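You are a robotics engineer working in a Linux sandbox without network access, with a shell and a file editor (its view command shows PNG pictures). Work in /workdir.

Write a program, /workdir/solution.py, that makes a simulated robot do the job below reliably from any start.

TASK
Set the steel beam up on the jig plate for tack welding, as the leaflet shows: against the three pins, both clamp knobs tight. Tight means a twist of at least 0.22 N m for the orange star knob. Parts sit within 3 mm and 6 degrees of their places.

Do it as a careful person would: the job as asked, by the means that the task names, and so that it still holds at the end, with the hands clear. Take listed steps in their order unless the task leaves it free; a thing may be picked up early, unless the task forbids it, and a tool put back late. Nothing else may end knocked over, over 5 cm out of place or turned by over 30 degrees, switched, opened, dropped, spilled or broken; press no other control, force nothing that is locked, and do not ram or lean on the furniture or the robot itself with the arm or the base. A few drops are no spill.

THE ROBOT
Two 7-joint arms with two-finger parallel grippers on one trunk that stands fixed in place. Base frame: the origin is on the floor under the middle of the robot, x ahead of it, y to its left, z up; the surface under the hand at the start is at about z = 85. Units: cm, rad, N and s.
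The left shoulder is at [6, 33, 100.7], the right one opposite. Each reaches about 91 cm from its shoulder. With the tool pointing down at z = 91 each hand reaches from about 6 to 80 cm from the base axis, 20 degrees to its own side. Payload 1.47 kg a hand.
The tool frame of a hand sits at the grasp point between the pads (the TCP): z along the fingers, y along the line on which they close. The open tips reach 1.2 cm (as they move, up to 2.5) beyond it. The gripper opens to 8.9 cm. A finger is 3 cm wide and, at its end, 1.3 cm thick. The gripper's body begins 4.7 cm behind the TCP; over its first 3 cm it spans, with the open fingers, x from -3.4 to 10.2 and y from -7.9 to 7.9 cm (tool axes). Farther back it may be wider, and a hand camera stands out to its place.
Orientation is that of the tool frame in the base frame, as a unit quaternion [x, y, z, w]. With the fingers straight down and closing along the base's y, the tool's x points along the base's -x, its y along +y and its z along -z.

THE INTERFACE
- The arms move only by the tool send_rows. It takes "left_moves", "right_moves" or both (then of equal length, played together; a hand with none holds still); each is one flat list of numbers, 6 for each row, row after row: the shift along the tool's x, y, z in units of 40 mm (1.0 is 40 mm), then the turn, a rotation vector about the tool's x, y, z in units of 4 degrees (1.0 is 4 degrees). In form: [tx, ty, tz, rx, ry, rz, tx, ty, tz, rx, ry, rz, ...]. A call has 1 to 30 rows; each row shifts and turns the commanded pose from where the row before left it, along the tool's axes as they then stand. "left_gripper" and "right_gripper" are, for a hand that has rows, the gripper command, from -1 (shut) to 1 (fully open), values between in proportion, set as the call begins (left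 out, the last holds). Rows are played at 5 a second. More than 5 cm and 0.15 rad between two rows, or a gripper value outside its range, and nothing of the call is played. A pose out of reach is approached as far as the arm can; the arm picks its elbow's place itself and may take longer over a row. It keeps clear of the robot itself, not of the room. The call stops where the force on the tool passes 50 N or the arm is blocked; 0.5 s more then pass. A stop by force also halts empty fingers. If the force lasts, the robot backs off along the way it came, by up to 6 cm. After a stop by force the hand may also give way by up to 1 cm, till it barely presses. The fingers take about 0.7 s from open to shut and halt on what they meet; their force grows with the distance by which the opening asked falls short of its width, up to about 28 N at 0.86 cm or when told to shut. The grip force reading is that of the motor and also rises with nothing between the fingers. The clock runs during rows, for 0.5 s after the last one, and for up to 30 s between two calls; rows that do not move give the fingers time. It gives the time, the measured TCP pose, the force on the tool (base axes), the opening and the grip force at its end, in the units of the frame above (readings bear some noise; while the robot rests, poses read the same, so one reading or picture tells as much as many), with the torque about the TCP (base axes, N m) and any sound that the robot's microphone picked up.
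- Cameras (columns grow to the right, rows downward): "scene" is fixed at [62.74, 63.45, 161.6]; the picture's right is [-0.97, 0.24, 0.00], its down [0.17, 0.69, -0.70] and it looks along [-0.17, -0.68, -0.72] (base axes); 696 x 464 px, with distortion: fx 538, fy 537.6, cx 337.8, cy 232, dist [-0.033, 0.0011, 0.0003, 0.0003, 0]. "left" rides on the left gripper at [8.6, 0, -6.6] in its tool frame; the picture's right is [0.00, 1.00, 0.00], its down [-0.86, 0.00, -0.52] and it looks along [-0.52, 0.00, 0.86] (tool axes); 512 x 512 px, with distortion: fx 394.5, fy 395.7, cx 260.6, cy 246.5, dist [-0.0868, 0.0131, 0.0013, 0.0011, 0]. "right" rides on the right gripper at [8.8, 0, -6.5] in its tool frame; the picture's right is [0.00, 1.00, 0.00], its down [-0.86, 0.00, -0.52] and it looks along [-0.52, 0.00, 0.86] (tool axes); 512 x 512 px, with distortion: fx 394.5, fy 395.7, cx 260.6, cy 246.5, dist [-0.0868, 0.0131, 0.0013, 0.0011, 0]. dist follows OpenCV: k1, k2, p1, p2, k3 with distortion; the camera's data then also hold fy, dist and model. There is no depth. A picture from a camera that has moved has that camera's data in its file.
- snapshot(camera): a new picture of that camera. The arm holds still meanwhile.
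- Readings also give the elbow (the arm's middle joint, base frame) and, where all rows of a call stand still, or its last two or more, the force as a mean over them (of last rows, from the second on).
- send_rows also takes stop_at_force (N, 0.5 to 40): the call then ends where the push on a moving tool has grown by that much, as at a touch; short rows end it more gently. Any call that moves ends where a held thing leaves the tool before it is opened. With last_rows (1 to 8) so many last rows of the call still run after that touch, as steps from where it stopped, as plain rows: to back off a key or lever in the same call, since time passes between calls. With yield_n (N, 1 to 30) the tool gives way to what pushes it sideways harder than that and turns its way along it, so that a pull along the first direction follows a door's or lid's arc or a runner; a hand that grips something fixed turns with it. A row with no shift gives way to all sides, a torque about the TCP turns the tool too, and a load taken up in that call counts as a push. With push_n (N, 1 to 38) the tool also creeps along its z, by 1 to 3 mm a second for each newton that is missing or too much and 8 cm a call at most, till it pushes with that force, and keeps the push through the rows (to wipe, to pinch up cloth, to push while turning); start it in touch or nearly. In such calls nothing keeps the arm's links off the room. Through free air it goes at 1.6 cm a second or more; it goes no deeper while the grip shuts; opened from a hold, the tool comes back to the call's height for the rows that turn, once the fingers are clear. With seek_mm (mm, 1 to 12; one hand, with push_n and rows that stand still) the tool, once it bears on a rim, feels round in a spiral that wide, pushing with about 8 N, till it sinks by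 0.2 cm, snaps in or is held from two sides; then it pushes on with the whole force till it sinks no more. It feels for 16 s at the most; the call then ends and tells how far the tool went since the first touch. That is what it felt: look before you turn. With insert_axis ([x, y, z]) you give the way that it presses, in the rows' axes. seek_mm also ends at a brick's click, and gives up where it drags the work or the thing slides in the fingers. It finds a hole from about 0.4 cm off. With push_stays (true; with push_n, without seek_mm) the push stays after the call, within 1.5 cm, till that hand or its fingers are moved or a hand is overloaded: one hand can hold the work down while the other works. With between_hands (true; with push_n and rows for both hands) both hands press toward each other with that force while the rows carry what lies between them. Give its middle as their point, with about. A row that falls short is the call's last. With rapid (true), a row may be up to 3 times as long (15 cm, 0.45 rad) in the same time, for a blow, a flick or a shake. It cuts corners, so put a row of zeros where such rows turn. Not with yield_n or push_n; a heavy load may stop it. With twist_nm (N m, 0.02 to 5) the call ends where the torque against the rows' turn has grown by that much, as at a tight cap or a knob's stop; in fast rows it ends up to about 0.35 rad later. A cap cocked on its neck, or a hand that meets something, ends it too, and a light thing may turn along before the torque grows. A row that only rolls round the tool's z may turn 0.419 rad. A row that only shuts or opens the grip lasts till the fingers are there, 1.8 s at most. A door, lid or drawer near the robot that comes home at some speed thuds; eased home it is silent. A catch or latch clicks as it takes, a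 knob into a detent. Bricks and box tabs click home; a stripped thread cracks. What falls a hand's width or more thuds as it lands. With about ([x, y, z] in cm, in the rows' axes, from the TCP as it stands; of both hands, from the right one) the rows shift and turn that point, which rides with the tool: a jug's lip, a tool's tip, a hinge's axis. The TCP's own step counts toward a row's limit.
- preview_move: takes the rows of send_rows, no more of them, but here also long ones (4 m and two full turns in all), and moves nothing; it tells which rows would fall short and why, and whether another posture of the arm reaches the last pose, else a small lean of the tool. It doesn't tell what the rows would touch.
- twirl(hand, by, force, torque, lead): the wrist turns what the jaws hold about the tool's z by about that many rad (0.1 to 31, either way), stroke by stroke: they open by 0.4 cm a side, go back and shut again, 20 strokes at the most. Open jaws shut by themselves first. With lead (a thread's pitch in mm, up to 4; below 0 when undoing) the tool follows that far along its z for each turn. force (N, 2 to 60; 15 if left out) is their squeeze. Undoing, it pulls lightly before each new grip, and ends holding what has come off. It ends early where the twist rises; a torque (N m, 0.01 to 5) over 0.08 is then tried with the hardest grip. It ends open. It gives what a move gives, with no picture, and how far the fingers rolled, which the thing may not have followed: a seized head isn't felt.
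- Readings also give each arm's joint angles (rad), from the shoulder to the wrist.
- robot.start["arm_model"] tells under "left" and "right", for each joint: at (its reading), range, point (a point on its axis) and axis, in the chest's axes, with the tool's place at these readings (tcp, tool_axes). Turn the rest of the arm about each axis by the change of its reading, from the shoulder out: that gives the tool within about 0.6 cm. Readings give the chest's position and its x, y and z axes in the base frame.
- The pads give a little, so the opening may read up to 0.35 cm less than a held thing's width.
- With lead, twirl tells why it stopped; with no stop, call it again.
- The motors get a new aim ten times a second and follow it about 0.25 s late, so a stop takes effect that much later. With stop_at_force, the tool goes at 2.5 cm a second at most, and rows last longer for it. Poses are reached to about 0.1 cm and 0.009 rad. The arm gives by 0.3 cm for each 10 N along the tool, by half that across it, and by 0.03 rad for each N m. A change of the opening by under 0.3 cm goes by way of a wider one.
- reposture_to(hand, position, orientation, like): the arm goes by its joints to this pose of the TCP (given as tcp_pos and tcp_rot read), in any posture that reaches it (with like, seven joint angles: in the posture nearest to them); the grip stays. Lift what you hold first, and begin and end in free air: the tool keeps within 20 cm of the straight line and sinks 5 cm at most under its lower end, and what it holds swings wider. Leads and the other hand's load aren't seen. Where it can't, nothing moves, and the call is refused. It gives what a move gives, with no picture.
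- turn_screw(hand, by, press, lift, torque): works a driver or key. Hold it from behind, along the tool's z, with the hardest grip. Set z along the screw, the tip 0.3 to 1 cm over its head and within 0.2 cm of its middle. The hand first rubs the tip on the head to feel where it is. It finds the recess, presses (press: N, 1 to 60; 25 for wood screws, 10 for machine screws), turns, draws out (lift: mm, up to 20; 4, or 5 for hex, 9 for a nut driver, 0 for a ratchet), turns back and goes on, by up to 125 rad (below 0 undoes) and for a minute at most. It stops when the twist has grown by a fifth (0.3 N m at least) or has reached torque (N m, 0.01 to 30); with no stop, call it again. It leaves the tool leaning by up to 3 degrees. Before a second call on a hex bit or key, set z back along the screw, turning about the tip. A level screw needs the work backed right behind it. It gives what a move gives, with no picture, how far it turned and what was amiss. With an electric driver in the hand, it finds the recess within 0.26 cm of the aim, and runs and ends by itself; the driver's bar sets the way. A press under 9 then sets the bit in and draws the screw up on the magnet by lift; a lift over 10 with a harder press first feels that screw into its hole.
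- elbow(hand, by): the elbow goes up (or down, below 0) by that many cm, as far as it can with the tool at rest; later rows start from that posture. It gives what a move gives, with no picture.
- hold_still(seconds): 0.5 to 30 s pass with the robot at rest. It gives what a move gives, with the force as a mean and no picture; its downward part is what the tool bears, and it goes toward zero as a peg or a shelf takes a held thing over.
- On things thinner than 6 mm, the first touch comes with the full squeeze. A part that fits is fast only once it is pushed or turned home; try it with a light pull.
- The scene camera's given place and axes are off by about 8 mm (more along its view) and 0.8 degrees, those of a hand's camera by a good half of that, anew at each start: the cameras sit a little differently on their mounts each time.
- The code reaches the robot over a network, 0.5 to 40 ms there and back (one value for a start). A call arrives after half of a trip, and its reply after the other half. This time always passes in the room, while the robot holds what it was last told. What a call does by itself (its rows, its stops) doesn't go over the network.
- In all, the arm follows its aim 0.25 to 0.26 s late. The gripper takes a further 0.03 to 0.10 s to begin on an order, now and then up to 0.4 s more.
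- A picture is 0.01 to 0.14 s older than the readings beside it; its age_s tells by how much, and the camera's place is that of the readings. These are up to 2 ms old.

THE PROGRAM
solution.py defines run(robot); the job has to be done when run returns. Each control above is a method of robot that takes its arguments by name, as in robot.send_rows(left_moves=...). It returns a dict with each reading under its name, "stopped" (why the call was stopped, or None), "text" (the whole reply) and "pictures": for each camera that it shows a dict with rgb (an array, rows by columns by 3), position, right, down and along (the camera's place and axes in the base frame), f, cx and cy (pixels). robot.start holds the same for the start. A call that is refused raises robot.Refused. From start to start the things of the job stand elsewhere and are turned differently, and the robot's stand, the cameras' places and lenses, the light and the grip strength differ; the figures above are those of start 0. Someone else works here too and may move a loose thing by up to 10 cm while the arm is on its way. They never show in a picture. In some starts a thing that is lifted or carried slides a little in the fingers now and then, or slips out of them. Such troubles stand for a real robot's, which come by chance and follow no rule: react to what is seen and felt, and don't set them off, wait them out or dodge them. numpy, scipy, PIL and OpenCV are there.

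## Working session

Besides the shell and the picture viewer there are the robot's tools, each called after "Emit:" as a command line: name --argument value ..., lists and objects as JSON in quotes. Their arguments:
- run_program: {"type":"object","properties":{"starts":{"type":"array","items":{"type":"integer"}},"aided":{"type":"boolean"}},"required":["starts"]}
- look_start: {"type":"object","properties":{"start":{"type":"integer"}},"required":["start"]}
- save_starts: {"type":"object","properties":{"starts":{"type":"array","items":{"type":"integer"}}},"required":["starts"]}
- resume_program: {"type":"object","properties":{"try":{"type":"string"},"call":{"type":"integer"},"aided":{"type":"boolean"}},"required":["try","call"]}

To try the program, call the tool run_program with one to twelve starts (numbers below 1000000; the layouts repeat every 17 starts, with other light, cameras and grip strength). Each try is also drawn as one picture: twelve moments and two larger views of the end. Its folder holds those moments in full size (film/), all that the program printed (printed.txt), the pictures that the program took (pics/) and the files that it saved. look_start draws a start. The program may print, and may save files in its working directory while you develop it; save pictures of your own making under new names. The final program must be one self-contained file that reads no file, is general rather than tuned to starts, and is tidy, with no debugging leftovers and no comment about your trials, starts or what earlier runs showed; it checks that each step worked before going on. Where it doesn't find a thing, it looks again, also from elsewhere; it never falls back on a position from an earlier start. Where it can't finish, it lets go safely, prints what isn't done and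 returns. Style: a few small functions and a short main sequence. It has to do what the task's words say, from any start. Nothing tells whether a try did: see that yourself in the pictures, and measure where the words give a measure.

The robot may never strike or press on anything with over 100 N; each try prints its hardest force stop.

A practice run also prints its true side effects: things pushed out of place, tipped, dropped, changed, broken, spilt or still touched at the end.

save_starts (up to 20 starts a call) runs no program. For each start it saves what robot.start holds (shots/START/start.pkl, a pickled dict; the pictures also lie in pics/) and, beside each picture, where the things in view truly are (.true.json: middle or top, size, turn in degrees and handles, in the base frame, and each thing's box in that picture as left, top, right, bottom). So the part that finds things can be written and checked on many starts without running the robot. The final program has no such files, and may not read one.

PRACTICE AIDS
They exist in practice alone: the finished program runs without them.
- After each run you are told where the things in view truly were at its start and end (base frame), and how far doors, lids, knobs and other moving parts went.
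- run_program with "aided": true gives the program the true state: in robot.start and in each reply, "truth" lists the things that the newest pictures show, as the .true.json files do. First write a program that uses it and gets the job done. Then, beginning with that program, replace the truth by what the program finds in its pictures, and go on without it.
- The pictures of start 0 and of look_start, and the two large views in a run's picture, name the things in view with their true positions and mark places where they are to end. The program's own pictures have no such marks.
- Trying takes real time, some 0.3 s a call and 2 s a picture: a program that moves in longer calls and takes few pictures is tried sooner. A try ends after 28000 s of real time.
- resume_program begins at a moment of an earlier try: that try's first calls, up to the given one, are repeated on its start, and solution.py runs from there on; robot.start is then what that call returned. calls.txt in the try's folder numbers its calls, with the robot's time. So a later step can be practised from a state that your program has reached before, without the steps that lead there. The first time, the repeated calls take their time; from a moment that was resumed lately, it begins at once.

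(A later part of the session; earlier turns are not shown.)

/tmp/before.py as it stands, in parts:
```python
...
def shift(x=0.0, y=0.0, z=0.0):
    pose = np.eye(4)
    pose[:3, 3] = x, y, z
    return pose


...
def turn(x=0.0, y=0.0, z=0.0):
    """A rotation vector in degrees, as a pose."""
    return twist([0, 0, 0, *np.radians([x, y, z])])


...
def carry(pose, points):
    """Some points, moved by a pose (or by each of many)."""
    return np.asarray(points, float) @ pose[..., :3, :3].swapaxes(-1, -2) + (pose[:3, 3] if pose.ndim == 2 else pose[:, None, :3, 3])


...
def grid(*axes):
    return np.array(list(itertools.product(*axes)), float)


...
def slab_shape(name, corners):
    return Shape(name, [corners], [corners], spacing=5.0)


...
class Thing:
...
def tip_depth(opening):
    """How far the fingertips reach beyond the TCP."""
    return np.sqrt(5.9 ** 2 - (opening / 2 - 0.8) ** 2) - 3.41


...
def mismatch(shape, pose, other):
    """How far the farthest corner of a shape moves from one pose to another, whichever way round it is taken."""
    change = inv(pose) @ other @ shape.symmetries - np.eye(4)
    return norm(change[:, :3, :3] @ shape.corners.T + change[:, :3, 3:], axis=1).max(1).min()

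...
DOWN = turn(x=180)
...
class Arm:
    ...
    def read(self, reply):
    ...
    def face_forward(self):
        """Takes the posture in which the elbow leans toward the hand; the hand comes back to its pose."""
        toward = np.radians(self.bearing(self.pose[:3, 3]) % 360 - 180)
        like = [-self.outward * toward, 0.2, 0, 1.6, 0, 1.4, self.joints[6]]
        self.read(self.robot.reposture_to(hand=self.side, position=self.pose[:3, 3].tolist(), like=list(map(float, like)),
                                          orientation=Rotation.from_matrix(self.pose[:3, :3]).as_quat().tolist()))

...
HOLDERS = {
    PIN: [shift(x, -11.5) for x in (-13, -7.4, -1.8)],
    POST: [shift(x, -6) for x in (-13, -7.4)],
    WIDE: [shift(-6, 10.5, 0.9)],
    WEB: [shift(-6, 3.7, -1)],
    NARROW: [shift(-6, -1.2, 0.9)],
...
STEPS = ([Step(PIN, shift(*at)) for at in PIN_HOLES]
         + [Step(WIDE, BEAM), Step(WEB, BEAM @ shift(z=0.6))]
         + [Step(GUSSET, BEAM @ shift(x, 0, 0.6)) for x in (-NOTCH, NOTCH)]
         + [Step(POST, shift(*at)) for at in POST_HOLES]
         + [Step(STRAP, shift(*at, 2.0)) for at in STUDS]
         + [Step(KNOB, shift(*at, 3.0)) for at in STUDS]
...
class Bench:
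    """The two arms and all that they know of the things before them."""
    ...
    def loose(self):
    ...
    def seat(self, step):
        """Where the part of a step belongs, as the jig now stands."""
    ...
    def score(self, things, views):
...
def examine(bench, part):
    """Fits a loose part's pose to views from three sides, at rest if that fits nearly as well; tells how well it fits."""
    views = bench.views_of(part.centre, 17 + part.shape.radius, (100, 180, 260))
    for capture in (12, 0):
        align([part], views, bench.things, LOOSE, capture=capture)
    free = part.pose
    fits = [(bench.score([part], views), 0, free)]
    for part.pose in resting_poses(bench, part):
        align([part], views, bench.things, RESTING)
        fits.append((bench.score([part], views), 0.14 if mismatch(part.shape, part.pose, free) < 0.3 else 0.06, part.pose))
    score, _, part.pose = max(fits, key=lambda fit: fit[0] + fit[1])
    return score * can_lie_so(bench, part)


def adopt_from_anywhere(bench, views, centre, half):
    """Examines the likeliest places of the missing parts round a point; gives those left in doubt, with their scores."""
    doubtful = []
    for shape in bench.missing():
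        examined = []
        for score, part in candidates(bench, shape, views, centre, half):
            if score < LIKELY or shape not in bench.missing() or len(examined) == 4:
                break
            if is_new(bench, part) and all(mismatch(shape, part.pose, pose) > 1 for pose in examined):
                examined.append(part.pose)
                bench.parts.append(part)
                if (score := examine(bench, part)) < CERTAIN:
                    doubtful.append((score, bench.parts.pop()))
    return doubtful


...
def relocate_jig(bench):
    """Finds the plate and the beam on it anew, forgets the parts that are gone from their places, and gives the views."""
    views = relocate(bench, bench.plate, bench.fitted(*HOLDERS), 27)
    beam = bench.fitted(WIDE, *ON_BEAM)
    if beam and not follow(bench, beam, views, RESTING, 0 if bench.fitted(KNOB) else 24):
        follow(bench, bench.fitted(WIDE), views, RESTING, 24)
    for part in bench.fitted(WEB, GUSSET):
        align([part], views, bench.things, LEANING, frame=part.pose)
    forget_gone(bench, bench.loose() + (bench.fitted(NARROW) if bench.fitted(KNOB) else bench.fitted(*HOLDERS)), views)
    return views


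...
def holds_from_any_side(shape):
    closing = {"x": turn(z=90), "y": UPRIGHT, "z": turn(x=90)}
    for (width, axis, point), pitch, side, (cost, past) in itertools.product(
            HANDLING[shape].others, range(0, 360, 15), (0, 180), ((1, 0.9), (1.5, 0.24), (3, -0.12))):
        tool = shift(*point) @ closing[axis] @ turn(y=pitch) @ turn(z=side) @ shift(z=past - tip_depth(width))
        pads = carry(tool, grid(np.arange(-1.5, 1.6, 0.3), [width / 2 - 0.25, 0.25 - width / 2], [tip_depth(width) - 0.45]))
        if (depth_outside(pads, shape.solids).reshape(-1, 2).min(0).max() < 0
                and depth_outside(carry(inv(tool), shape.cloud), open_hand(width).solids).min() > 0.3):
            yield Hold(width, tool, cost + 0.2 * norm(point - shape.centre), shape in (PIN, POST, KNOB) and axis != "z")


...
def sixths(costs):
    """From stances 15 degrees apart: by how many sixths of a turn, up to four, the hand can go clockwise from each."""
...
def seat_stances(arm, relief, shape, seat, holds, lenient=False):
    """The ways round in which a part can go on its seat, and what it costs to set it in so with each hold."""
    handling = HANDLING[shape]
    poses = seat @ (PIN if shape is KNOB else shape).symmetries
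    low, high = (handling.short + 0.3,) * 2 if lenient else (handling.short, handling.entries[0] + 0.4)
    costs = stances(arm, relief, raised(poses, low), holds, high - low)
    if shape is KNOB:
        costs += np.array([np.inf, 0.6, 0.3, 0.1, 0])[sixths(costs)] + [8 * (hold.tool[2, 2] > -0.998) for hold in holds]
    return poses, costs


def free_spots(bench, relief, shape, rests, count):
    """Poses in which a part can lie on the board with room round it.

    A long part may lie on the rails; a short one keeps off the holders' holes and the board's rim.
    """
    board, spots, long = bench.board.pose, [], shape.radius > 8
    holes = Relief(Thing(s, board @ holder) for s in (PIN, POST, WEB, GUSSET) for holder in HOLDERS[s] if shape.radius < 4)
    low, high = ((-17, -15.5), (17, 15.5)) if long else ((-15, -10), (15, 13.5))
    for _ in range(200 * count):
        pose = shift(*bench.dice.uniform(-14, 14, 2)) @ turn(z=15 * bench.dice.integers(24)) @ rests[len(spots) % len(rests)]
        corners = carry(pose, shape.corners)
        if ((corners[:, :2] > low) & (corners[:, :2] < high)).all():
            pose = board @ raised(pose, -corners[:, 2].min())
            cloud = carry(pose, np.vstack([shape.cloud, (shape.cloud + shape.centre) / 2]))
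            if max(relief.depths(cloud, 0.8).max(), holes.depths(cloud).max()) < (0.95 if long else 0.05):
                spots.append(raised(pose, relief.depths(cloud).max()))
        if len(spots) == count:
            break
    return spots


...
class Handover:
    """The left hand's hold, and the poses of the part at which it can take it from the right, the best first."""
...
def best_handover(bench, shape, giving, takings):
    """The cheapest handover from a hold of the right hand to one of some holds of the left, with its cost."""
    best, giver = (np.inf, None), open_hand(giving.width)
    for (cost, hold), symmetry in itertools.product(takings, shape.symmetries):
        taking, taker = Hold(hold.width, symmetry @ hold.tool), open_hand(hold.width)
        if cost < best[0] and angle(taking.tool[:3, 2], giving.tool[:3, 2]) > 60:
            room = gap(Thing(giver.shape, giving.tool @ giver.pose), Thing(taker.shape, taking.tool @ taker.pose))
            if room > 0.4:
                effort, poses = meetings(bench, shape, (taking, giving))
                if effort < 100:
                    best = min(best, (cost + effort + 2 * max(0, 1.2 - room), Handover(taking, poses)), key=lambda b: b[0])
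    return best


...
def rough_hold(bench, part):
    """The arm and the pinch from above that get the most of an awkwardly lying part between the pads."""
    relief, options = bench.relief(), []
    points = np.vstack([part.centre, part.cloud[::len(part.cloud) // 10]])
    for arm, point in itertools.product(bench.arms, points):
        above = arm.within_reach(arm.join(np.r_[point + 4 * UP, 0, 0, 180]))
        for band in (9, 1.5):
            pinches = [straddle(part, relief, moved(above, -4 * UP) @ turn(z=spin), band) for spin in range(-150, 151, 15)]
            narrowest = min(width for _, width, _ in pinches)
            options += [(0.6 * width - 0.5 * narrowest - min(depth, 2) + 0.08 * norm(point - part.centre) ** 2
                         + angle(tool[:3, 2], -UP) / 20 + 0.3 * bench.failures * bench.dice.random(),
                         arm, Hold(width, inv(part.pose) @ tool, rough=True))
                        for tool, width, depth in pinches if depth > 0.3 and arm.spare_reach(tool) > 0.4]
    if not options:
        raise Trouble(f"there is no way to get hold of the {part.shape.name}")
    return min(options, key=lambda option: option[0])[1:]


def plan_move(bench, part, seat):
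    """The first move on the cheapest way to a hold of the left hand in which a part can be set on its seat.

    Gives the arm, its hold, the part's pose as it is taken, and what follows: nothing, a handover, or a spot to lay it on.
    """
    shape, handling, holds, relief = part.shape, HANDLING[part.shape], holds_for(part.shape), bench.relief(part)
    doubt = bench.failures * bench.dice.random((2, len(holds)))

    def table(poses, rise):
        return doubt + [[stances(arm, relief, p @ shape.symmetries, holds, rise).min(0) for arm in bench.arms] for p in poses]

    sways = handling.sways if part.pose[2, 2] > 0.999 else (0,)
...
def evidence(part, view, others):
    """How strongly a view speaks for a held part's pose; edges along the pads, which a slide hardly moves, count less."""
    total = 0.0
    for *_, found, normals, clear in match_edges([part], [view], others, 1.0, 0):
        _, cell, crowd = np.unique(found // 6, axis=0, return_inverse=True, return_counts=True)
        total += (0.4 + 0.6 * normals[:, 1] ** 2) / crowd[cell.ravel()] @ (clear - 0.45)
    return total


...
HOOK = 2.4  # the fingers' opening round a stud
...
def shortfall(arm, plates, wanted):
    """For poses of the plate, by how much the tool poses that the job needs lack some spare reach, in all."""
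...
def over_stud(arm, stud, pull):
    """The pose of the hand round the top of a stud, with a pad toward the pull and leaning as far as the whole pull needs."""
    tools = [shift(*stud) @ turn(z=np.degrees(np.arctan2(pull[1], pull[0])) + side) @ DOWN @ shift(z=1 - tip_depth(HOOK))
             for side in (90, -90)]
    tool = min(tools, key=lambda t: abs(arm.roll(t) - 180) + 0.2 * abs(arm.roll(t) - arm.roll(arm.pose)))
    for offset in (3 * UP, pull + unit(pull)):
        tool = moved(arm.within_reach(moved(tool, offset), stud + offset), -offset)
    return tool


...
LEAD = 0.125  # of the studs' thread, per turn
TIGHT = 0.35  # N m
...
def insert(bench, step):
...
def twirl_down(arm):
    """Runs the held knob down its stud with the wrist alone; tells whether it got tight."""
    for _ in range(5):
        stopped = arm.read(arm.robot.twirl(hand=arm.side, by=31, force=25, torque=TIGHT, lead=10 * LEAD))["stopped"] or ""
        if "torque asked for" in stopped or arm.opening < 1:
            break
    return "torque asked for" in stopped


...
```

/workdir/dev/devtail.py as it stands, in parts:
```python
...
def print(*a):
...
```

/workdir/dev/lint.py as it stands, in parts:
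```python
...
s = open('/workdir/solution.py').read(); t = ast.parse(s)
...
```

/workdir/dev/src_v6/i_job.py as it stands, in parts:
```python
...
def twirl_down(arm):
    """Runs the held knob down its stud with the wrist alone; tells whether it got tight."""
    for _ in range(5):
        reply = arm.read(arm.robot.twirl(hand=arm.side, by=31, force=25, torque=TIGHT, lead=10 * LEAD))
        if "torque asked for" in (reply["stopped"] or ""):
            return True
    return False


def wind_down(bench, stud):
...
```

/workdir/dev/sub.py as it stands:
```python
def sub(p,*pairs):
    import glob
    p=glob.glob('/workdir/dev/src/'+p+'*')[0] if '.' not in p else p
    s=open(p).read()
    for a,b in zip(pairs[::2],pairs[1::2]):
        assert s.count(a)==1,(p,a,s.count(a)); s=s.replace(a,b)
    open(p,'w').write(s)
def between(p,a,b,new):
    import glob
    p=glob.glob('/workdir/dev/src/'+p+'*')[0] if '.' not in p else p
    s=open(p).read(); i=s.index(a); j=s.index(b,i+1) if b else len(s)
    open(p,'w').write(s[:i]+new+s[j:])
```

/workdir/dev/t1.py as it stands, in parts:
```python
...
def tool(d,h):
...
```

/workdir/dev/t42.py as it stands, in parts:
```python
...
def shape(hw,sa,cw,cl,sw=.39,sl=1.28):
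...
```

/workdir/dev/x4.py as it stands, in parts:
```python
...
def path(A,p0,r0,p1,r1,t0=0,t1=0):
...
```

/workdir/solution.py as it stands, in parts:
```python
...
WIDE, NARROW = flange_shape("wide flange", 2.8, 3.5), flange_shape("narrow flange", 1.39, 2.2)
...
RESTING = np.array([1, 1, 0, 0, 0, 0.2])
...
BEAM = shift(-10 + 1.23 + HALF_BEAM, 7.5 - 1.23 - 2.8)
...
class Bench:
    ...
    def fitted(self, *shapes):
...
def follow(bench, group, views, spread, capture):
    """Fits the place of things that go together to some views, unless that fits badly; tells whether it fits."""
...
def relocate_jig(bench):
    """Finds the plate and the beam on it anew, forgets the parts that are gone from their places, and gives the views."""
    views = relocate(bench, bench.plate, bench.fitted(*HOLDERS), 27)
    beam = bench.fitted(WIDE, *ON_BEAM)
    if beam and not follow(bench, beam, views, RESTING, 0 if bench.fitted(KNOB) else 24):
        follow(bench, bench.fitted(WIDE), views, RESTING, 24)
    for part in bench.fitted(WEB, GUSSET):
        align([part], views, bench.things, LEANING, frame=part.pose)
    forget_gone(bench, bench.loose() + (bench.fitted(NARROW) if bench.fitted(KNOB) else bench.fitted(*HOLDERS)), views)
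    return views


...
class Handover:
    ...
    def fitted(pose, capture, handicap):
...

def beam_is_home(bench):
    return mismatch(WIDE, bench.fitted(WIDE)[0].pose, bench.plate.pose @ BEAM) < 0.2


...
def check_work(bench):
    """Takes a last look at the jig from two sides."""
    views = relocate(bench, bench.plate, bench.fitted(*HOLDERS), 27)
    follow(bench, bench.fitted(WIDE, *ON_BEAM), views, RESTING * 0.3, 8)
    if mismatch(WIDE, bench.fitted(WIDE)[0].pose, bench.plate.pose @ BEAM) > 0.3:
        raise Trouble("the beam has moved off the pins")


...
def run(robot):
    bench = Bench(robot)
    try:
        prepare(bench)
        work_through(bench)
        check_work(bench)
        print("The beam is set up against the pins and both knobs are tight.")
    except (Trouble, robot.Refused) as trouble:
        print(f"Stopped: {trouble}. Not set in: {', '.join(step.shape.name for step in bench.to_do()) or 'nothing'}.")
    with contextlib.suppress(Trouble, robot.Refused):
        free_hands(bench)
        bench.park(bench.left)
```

```bash
cd /workdir/dev; cat > /tmp/e.py <<'E'
import sys; sys.path.insert(0,'/workdir/dev')
from sub import *
sub('d_', '''        self.read(self.robot.reposture_to(hand=self.side, position=self.pose[:3, 3].tolist(), like=list(map(float, like)),
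                                          orientation=Rotation.from_matrix(self.pose[:3, :3]).as_quat().tolist()))''',
 '''        position, orientation = self.pose[:3, 3].tolist(), Rotation.from_matrix(self.pose[:3, :3]).as_quat().tolist()
        self.read(self.robot.reposture_to(hand=self.side, position=position, orientation=orientation,
                                          like=list(map(float, like))))''')
sub('e_', "at rest if that fits nearly as well; tells how well it fits.", "at rest if that fits nearly as well; gives the score.",
 '''        fits.append((bench.score([part], views), 0.14 if mismatch(part.shape, part.pose, free) < 0.3 else 0.06, part.pose))''',
 '''        favour = 0.14 if mismatch(part.shape, part.pose, free) < 0.3 else 0.06
        fits.append((bench.score([part], views), favour, part.pose))''',
 "gives those left in doubt, with their scores.", "gives the doubtful ones with their scores.",
 "Finds the plate and the beam on it anew, forgets the parts that are gone from their places, and gives the views.",
 "Finds the plate and the beam anew, forgets the parts that are gone from their places, and gives the views.")
sub('f_', '''        pads = carry(tool, grid(np.arange(-1.5, 1.6, 0.3), [width / 2 - 0.25, 0.25 - width / 2], [tip_depth(width) - 0.45]))''',
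 '''        inside = width / 2 - 0.25
        pads = carry(tool, grid(np.arange(-1.5, 1.6, 0.3), [inside, -inside], [tip_depth(width) - 0.45]))''',
 '''        costs += np.array([np.inf, 0.6, 0.3, 0.1, 0])[sixths(costs)] + [8 * (hold.tool[2, 2] > -0.998) for hold in holds]''',
 '''        leaning = [8 * (hold.tool[2, 2] > -0.998) for hold in holds]
        costs += np.array([np.inf, 0.6, 0.3, 0.1, 0])[sixths(costs)] + leaning''',
 '''for holder in HOLDERS[s] if shape.radius < 4)''', '''for holder in HOLDERS[s]
                   if shape.radius < 4)''',
 '''                    best = min(best, (cost + effort + 2 * max(0, 1.2 - room), Handover(taking, poses)), key=lambda b: b[0])''',
 '''                    total = cost + effort + 2 * max(0, 1.2 - room)
                    best = min(best, (total, Handover(taking, poses)), key=lambda b: b[0])''',
 '''turn(z=spin), band) for spin in''', '''turn(z=spin), band)
                       for spin in''',
 "the part's pose as it is taken, and what follows: nothing, a handover, or a spot to lay it on.", "the part's pose as taken, and what follows: nothing, a handover or a spot to lay it on.")
sub('g_', "edges along the pads, which a slide hardly moves, count less.", "edges that a slide hardly moves count less.")
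sub('h_', '''    tools = [shift(*stud) @ turn(z=np.degrees(np.arctan2(pull[1], pull[0])) + side) @ DOWN @ shift(z=1 - tip_depth(HOOK))
             for side in (90, -90)]''', '''    toward = np.degrees(np.arctan2(pull[1], pull[0]))
    tools = [shift(*stud) @ turn(z=toward + side) @ DOWN @ shift(z=1 - tip_depth(HOOK)) for side in (90, -90)]''')
sub('i_', '''        stopped = arm.read(arm.robot.twirl(hand=arm.side, by=31, force=25, torque=TIGHT, lead=10 * LEAD))["stopped"] or ""
        if "torque asked for" in stopped or arm.opening < 1:
            break
    return "torque asked for" in stopped''', '''        reply = arm.read(arm.robot.twirl(hand=arm.side, by=31, force=25, torque=TIGHT, lead=10 * LEAD))
        if "torque asked for" in (reply["stopped"] or ""):
            return True
        if arm.opening < 1:
            break
    return False''')
E
python /tmp/e.py; python build.py final; python lint.py | grep -v "^\['"; diff /tmp/before.py ../solution.py | grep -c '^[<>]'; cat > t44.py <<'E'
import sys, pickle, glob, types, numpy as np
def load(p):
    m = types.ModuleType(p); sys.modules[p] = m; exec(compile(open(p).read(), p, 'exec'), m.__dict__); return m
out = []
for p in ('/tmp/before.py', '/workdir/solution.py'):
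    m, res = load(p), []
    for run, i in (('028_start124', 3), ('028_start124', 4), ('028_start124', 11), ('028_start130', 7), ('028_start126', 10)):
        d = pickle.load(open(f'/workdir/runs/{run}/state{i:02d}.pkl', 'rb'))
        class R: start = pickle.load(open('/workdir/shots/0/start.pkl', 'rb'))
        b = m.Bench(R); S = {s.name: s for s in (m.PLATE, m.BOARD, *m.HOLDERS)}
        un = lambda t: m.Thing(S.get(t[0]) or m.slab_shape(t[0], t[3]), t[1], None if t[2] is None else m.STEPS[t[2]])
        b.parts, b.plate, b.board, b.scenery = [un(t) for t in d['parts']], un(d['plate']), un(d['board']), [un(t) for t in d['scenery']]
        step = m.STEPS[i]; part = next(q for q in b.loose() if q.shape is step.shape)
        arm, hold, taken, then = m.plan_move(b, part, b.seat(step))
        res += [hold.tool, taken, m.rough_hold(b, part)[1].tool, np.atleast_1d(m.shortfall(b.left, b.plate.pose, 1.2)), m.over_stud(b.left, b.plate.centre, np.array([-2., 1, 0]))]
    out.append(res)
print('same:', all(np.allclose(a, b) for a, b in zip(*out)), len(out[0]))
E
OMP_NUM_THREADS=1 python t44.py
```

```text
2056 lines
BIG align 40
BIG plan_move 34
UNUSED def run
108
same: True 25
```

```bash
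cd /workdir/dev; cat > /tmp/e.py <<'E'
import sys; sys.path.insert(0,'/workdir/dev')
from sub import *
sub('e_', '''        follow(bench, bench.fitted(WIDE), views, RESTING, 24)
''', '''        for flange in bench.fitted(WIDE):
            follow(bench, [flange], views, RESTING, 24)
''')
sub('i_', '''def beam_is_home(bench):
    return mismatch(WIDE, bench.fitted(WIDE)[0].pose, bench.plate.pose @ BEAM) < 0.2
''', '''def beam_is_home(bench, within=0.2):
    return all(mismatch(WIDE, flange.pose, bench.plate.pose @ BEAM) < within for flange in bench.fitted(WIDE))
''', '''    if mismatch(WIDE, bench.fitted(WIDE)[0].pose, bench.plate.pose @ BEAM) > 0.3:
''', '''    if not beam_is_home(bench, within=0.3):
''', '''    except (Trouble, robot.Refused) as trouble:
        print(f"Stopped''', '''    except Exception as trouble:
        print(f"Stopped''')
E
python /tmp/e.py; python build.py final; python lint.py | grep -v "^\['"; tail -42 ../solution.py; md5sum ../solution.py; cp ../solution.py final_a.py; ls ../runs | grep -c 'start2[01][0-9]$'
```

```text
2057 lines
BIG align 40
BIG plan_move 34
UNUSED def run
            raise Trouble(f"the {step.shape.name} could not be set in")
        try:
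            if troubled:
                recover(bench)
            else:
                advance(bench, step)
            troubled = False
        except (Trouble, bench.robot.Refused) as trouble:
            print(f"Trying again: {trouble}.")
            failures[step], troubled = failures[step] + 1, True


def check_work(bench):
    """Takes a last look at the jig from two sides."""
    views = relocate(bench, bench.plate, bench.fitted(*HOLDERS), 27)
    follow(bench, bench.fitted(WIDE, *ON_BEAM), views, RESTING * 0.3, 8)
    if not beam_is_home(bench, within=0.3):
        raise Trouble("the beam has moved off the pins")


def prepare(bench):
    """Finds everything, starting afresh after trouble."""
    for _ in range(3):
        try:
            return survey(bench)
        except Trouble as trouble:
            print(f"Looking again: {trouble}.")
    raise Trouble("the things for the job were not all found")


def run(robot):
    bench = Bench(robot)
    try:
        prepare(bench)
        work_through(bench)
        check_work(bench)
        print("The beam is set up against the pins and both knobs are tight.")
    except Exception as trouble:
        print(f"Stopped: {trouble}. Not set in: {', '.join(step.shape.name for step in bench.to_do()) or 'nothing'}.")
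    with contextlib.suppress(Trouble, robot.Refused):
        free_hands(bench)
        bench.park(bench.left)
c9ae729fd88dde139bd0f87f55801c3c  ../solution.py
0
```

Emit:
run_program --starts '[200,201,202,203,204,205]'

```text
start 200: the program ran to its end; ended at 880 s after 311 calls; force stops 0; side effects: none; picture: runs/029_start200/film.png
truly, at the start (base frame, cm): jig plate middle [66.5, 31.9, 87.8], turned 132.0 degrees; black locating pin middle [48.8, 22.6, 87.8], turned -135.0 degrees; black locating pin middle [44.8, 18.7, 87.8], turned -135.0 degrees; black locating pin middle [40.9, 14.7, 87.8], turned -135.0 degrees; wide flange middle [59.4, 2.1, 88.2], turned -135.0 degrees; notched web middle [54.6, 6.9, 88.2], turned -135.0 degrees; blued gusset middle [49.5, -7.1, 87.6], turned -45.0 degrees; blued gusset middle [46.0, -10.6, 87.6], turned -45.0 degrees; narrow flange middle [51.1, 10.4, 88.2], turned -135.0 degrees; silver heel post middle [69.6, 11.9, 87.1], turned -85.0 degrees; gold clamp strap middle [41.4, 1.0, 88.2], turned -135.0 degrees; silver heel post middle [64.1, 14.4, 87.1], turned 147.0 degrees; gold clamp strap middle [37.9, -2.5, 88.2], turned -135.0 degrees; orange star knob middle [35.9, 9.3, 88.3], turned -135.0 degrees; orange star knob middle [31.1, 4.5, 88.3], turned -135.0 degrees; jig parts board middle [47.7, 5.3, 86.7], turned -135.0 degrees
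truly, at the end (base frame, cm): jig plate middle [66.5, 31.9, 87.8], turned 132.0 degrees; black locating pin middle [64.4, 23.1, 87.7], turned -138.0 degrees; black locating pin middle [57.6, 30.5, 87.7], turned -126.0 degrees; black locating pin middle [71.5, 22.8, 87.7], turned -125.0 degrees; wide flange middle [64.0, 29.5, 87.2], turned 133.0 degrees; notched web middle [64.0, 29.5, 89.7], turned -48.0 degrees; blued gusset middle [69.0, 24.0, 89.7], turned 43.0 degrees; blued gusset middle [59.1, 35.0, 89.7], turned 43.0 degrees; narrow flange middle [64.0, 29.5, 92.2], turned 132.0 degrees; silver heel post middle [68.7, 40.7, 87.6], turned -63.0 degrees; gold clamp strap middle [72.4, 30.5, 88.7], turned 132.0 degrees; silver heel post middle [75.4, 33.3, 87.6], turned -135.0 degrees; gold clamp strap middle [65.7, 37.9, 88.7], turned 132.0 degrees; orange star knob middle [71.8, 29.9, 91.2], turned 146.0 degrees; orange star knob middle [65.0, 37.3, 91.2], turned 52.0 degrees
truly, parts that move: teaching monitor turns from -8 (shut) to 3 (open) degrees: 0 at the start, 0 to 0 on the way, 0 at the end
The beam is set up against the pins and both knobs are tight.

start 201: the program ran to its end; ended at 954 s after 346 calls; force stops 0; side effects: none; picture: runs/029_start201/film.png
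truly, at the start (base frame, cm): jig plate middle [74.2, 24.7, 87.8], turned -135.0 degrees; black locating pin middle [52.3, 19.1, 87.8], turned -135.0 degrees; black locating pin middle [48.4, 15.1, 87.8], turned -135.0 degrees; black locating pin middle [44.4, 11.2, 87.8], turned -135.0 degrees; wide flange middle [62.9, -1.4, 88.2], turned -135.0 degrees; notched web middle [58.1, 3.4, 88.2], turned -135.0 degrees; blued gusset middle [53.0, -10.6, 87.6], turned -45.0 degrees; blued gusset middle [49.5, -14.1, 87.6], turned -45.0 degrees; narrow flange middle [54.7, 6.9, 88.2], turned -135.0 degrees; silver heel post middle [56.2, 15.2, 87.7], turned -135.0 degrees; gold clamp strap middle [44.9, -2.5, 88.2], turned -135.0 degrees; silver heel post middle [74.2, 6.2, 87.1], turned -117.0 degrees; gold clamp strap middle [41.4, -6.0, 88.2], turned -135.0 degrees; orange star knob middle [46.2, 6.4, 88.3], turned 115.0 degrees; orange star knob middle [34.8, -0.3, 88.3], turned 163.0 degrees; jig parts board middle [51.3, 1.8, 86.7], turned -135.0 degrees
truly, at the end (base frame, cm): jig plate middle [73.5, 26.7, 87.8], turned -130.0 degrees; black locating pin middle [82.5, 25.6, 87.7], turned -86.0 degrees; black locating pin middle [76.0, 18.0, 87.7], turned -141.0 degrees; black locating pin middle [81.9, 32.7, 87.7], turned -72.0 degrees; wide flange middle [76.2, 24.5, 87.2], turned -130.0 degrees; notched web middle [76.2, 24.5, 89.7], turned -129.0 degrees; blued gusset middle [80.9, 30.2, 89.7], turned -40.0 degrees; blued gusset middle [71.5, 18.8, 89.7], turned -39.0 degrees; narrow flange middle [76.2, 24.4, 92.2], turned -130.0 degrees; silver heel post middle [71.0, 35.3, 87.6], turned -115.0 degrees; gold clamp strap middle [74.1, 32.7, 88.7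], turned -130.0 degrees; silver heel post middle [64.5, 27.6, 87.6], turned -97.0 degrees; gold clamp strap middle [67.7, 25.0, 88.7], turned -130.0 degrees; orange star knob middle [74.8, 32.1, 91.2], turned -31.0 degrees; orange star knob middle [68.4, 24.4, 91.2], turned 9.0 degrees
truly, parts that move: teaching monitor turns from -8 (shut) to 3 (open) degrees: 0 at the start, 0 to 0 on the way, 0 at the end
Trying again: the gusset slipped from the fingers.
The beam is set up against the pins and both knobs are tight.

start 202: the program ran to its end; ended at 773 s after 279 calls; force stops 0; side effects: none; picture: runs/029_start202/film.png
truly, at the start (base frame, cm): jig plate middle [70.7, 21.2, 87.8], turned -135.0 degrees; black locating pin middle [48.8, 15.6, 87.8], turned -135.0 degrees; black locating pin middle [44.8, 11.6, 87.8], turned -135.0 degrees; black locating pin middle [40.9, 7.6, 87.8], turned -135.0 degrees; wide flange middle [59.4, -4.9, 88.2], turned -135.0 degrees; notched web middle [54.6, -0.1, 88.2], turned -135.0 degrees; blued gusset middle [49.5, -14.1, 87.6], turned -45.0 degrees; blued gusset middle [46.0, -17.7, 87.6], turned -45.0 degrees; narrow flange middle [51.1, 3.3, 88.2], turned -135.0 degrees; silver heel post middle [52.7, 11.7, 87.7], turned -135.0 degrees; gold clamp strap middle [41.4, -6.0, 88.2], turned -135.0 degrees; silver heel post middle [48.7, 7.7, 87.7], turned -135.0 degrees; gold clamp strap middle [37.9, -9.6, 88.2], turned -135.0 degrees; orange star knob middle [35.9, 2.3, 88.3], turned -135.0 degrees; orange star knob middle [31.1, -2.5, 88.3], turned -135.0 degrees; jig parts board middle [47.7, -1.8, 86.7], turned -135.0 degrees
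truly, at the end (base frame, cm): jig plate middle [70.7, 21.2, 87.8], turned -135.0 degrees; black locating pin middle [79.6, 19.4, 87.7], turned -59.0 degrees; black locating pin middle [72.5, 12.4, 87.7], turned -124.0 degrees; black locating pin middle [79.6, 26.5, 87.7], turned -102.0 degrees; wide flange middle [73.3, 18.8, 87.2], turned -135.0 degrees; notched web middle [73.2, 18.8, 89.7], turned -135.0 degrees; blued gusset middle [78.5, 24.1, 89.7], turned -45.0 degrees; blued gusset middle [68.0, 13.6, 89.7], turned -45.0 degrees; narrow flange middle [73.2, 18.8, 92.2], turned -135.0 degrees; silver heel post middle [69.0, 30.1, 87.6], turned -121.0 degrees; gold clamp strap middle [71.8, 27.1, 88.7], turned -135.0 degrees; silver heel post middle [61.9, 23.0, 87.6], turned -121.0 degrees; gold clamp strap middle [64.8, 20.1, 88.7], turned -135.0 degrees; orange star knob middle [72.5, 26.5, 91.2], turned 86.0 degrees; orange star knob middle [65.4, 19.4, 91.2], turned 66.0 degrees
truly, parts that move: teaching monitor turns from -8 (shut) to 3 (open) degrees: 0 at the start, 0 to 0 on the way, 0 at the end
The beam is set up against the pins and both knobs are tight.

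start 203: the program ran to its end; ended at 785 s after 286 calls; force stops 0; side effects: none; picture: runs/029_start203/film.png
truly, at the start (base frame, cm): jig plate middle [70.7, 21.2, 87.8], turned -135.0 degrees; black locating pin middle [48.8, 15.6, 87.8], turned -135.0 degrees; black locating pin middle [44.8, 11.6, 87.8], turned -135.0 degrees; black locating pin middle [40.9, 7.6, 87.8], turned -135.0 degrees; wide flange middle [59.4, -4.9, 88.2], turned -135.0 degrees; notched web middle [54.6, -0.1, 88.2], turned -135.0 degrees; blued gusset middle [49.5, -14.1, 87.6], turned -45.0 degrees; blued gusset middle [46.0, -17.7, 87.6], turned -45.0 degrees; narrow flange middle [51.1, 3.3, 88.2], turned -135.0 degrees; silver heel post middle [52.7, 11.7, 87.7], turned -135.0 degrees; gold clamp strap middle [41.4, -6.0, 88.2], turned -135.0 degrees; silver heel post middle [48.7, 7.7, 87.7], turned -135.0 degrees; gold clamp strap middle [37.9, -9.6, 88.2], turned -135.0 degrees; orange star knob middle [35.9, 2.3, 88.3], turned -135.0 degrees; orange star knob middle [31.1, -2.5, 88.3], turned -135.0 degrees; jig parts board middle [47.7, -1.8, 86.7], turned -135.0 degrees
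truly, at the end (base frame, cm): jig plate middle [70.7, 21.2, 87.8], turned -135.0 degrees; black locating pin middle [79.6, 19.4, 87.7], turned -60.0 degrees; black locating pin middle [72.5, 12.4, 87.7], turned -123.0 degrees; black locating pin middle [79.6, 26.6, 87.7], turned -103.0 degrees; wide flange middle [73.2, 18.8, 87.2], turned -135.0 degrees; notched web middle [73.2, 18.8, 89.7], turned -135.0 degrees; blued gusset middle [78.4, 24.0, 89.7], turned -45.0 degrees; blued gusset middle [68.0, 13.6, 89.7], turned -45.0 degrees; narrow flange middle [73.2, 18.8, 92.2], turned -135.0 degrees; silver heel post middle [68.9, 30.1, 87.6], turned -121.0 degrees; gold clamp strap middle [71.7, 27.2, 88.7], turned -135.0 degrees; silver heel post middle [61.9, 23.0, 87.6], turned -121.0 degrees; gold clamp strap middle [64.7, 20.1, 88.7], turned -135.0 degrees; orange star knob middle [72.5, 26.5, 91.2], turned 88.0 degrees; orange star knob middle [65.4, 19.5, 91.2], turned 58.0 degrees
truly, parts that move: teaching monitor turns from -8 (shut) to 3 (open) degrees: 0 at the start, 0 to 0 on the way, 0 at the end
The beam is set up against the pins and both knobs are tight.

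start 204: the program ran to its end; ended at 882 s after 310 calls; force stops 0; side effects: none; picture: runs/029_start204/film.png
truly, at the start (base frame, cm): jig plate middle [67.2, 10.6, 87.8], turned -135.0 degrees; black locating pin middle [45.3, 5.0, 87.8], turned -135.0 degrees; black locating pin middle [41.3, 1.0, 87.8], turned -135.0 degrees; black locating pin middle [37.3, -3.0, 87.8], turned -135.0 degrees; wide flange middle [55.9, -15.5, 88.2], turned -135.0 degrees; notched web middle [51.1, -10.7, 88.2], turned -135.0 degrees; blued gusset middle [46.0, -24.7, 87.6], turned -45.0 degrees; blued gusset middle [42.4, -28.3, 87.6], turned -45.0 degrees; narrow flange middle [47.6, -7.3, 88.2], turned -135.0 degrees; silver heel post middle [49.1, 1.1, 87.7], turned -135.0 degrees; gold clamp strap middle [37.9, -16.6, 88.2], turned -135.0 degrees; silver heel post middle [67.4, -8.2, 87.1], turned 63.0 degrees; gold clamp strap middle [34.3, -20.2, 88.2], turned -135.0 degrees; orange star knob middle [38.5, -9.4, 88.3], turned -109.0 degrees; orange star knob middle [27.6, -13.1, 88.3], turned -135.0 degrees; jig parts board middle [44.2, -12.4, 86.7], turned -135.0 degrees
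truly, at the end (base frame, cm): jig plate middle [67.2, 10.6, 87.8], turned -135.0 degrees; black locating pin middle [76.0, 8.8, 87.7], turned -57.0 degrees; black locating pin middle [69.0, 1.8, 87.7], turned -121.0 degrees; black locating pin middle [76.0, 15.9, 87.7], turned -88.0 degrees; wide flange middle [69.7, 8.2, 87.2], turned -135.0 degrees; notched web middle [69.7, 8.2, 89.7], turned -135.0 degrees; blued gusset middle [74.9, 13.4, 89.7], turned -45.0 degrees; blued gusset middle [64.4, 3.0, 89.7], turned -45.0 degrees; narrow flange middle [69.7, 8.2, 92.2], turned -135.0 degrees; silver heel post middle [65.4, 19.5, 87.6], turned -105.0 degrees; gold clamp strap middle [68.2, 16.5, 88.7], turned -135.0 degrees; silver heel post middle [58.3, 12.4, 87.6], turned 73.0 degrees; gold clamp strap middle [61.1, 9.5, 88.7], turned -134.0 degrees; orange star knob middle [68.9, 15.9, 91.2], turned 74.0 degrees; orange star knob middle [61.9, 8.9, 91.2], turned 74.0 degrees
truly, parts that move: teaching monitor turns from -8 (shut) to 3 (open) degrees: 0 at the start, 0 to 0 on the way, 0 at the end
The beam is set up against the pins and both knobs are tight.

start 205: the program ran to its end; ended at 947 s after 336 calls; force stops 0; side effects: none; picture: runs/029_start205/film.png
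truly, at the start (base frame, cm): jig plate middle [69.1, 24.7, 87.8], turned 106.0 degrees; black locating pin middle [48.8, 15.6, 87.8], turned -135.0 degrees; black locating pin middle [44.8, 11.6, 87.8], turned -135.0 degrees; black locating pin middle [40.9, 7.6, 87.8], turned -135.0 degrees; wide flange middle [59.4, -4.9, 88.2], turned -135.0 degrees; notched web middle [54.6, -0.1, 88.2], turned -135.0 degrees; blued gusset middle [49.5, -14.1, 87.6], turned -45.0 degrees; blued gusset middle [46.0, -17.7, 87.6], turned -45.0 degrees; narrow flange middle [51.1, 3.3, 88.2], turned -135.0 degrees; silver heel post middle [52.7, 11.7, 87.7], turned -135.0 degrees; gold clamp strap middle [41.4, -6.0, 88.2], turned -135.0 degrees; silver heel post middle [48.7, 7.7, 87.7], turned -135.0 degrees; gold clamp strap middle [37.9, -9.6, 88.2], turned -135.0 degrees; orange star knob middle [35.9, 2.3, 88.3], turned -135.0 degrees; orange star knob middle [32.5, -2.5, 88.3], turned -168.0 degrees; jig parts board middle [47.7, -1.8, 86.7], turned -135.0 degrees
truly, at the end (base frame, cm): jig plate middle [69.1, 24.7, 87.8], turned 106.0 degrees; black locating pin middle [63.2, 17.8, 87.7], turned -131.0 degrees; black locating pin middle [60.5, 27.4, 87.7], turned -108.0 degrees; black locating pin middle [69.4, 14.4, 87.7], turned -120.0 degrees; wide flange middle [65.8, 23.7, 87.2], turned -74.0 degrees; notched web middle [65.7, 23.7, 89.7], turned -74.0 degrees; blued gusset middle [67.8, 16.5, 89.7], turned 16.0 degrees; blued gusset middle [63.7, 30.7, 89.7], turned 16.0 degrees; narrow flange middle [65.7, 23.7, 92.2], turned -73.0 degrees; silver heel post middle [77.7, 21.9, 87.6], turned -119.0 degrees; gold clamp strap middle [73.8, 20.9, 88.7],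 turned 106.0 degrees; silver heel post middle [74.9, 31.6, 87.6], turned -102.0 degrees; gold clamp strap middle [71.1, 30.4, 88.7], turned 106.0 degrees; orange star knob middle [72.9, 20.6, 91.2], turned 133.0 degrees; orange star knob middle [70.1, 30.2, 91.2], turned 29.0 degrees
truly, parts that move: teaching monitor turns from -8 (shut) to 3 (open) degrees: 0 at the start, 0 to 0 on the way, 0 at the end
Trying again: the gusset slipped from the fingers.
Trying again: the clamp strap slipped from the fingers.
The beam is set up against the pins and both knobs are tight.
```

```bash
cd /workdir; md5sum solution.py dev/final_a.py; wc -l solution.py; ls runs | tail -20
```

```text
c9ae729fd88dde139bd0f87f55801c3c  solution.py
c9ae729fd88dde139bd0f87f55801c3c  dev/final_a.py
2057 solution.py
026_start1
026_start15
027_start104
027_start105
027_start107
027_start110
027_start112
027_start116
028_start123
028_start124
028_start125
028_start126
028_start128
028_start130
029_start200
029_start201
029_start202
029_start203
029_start204
029_start205
```

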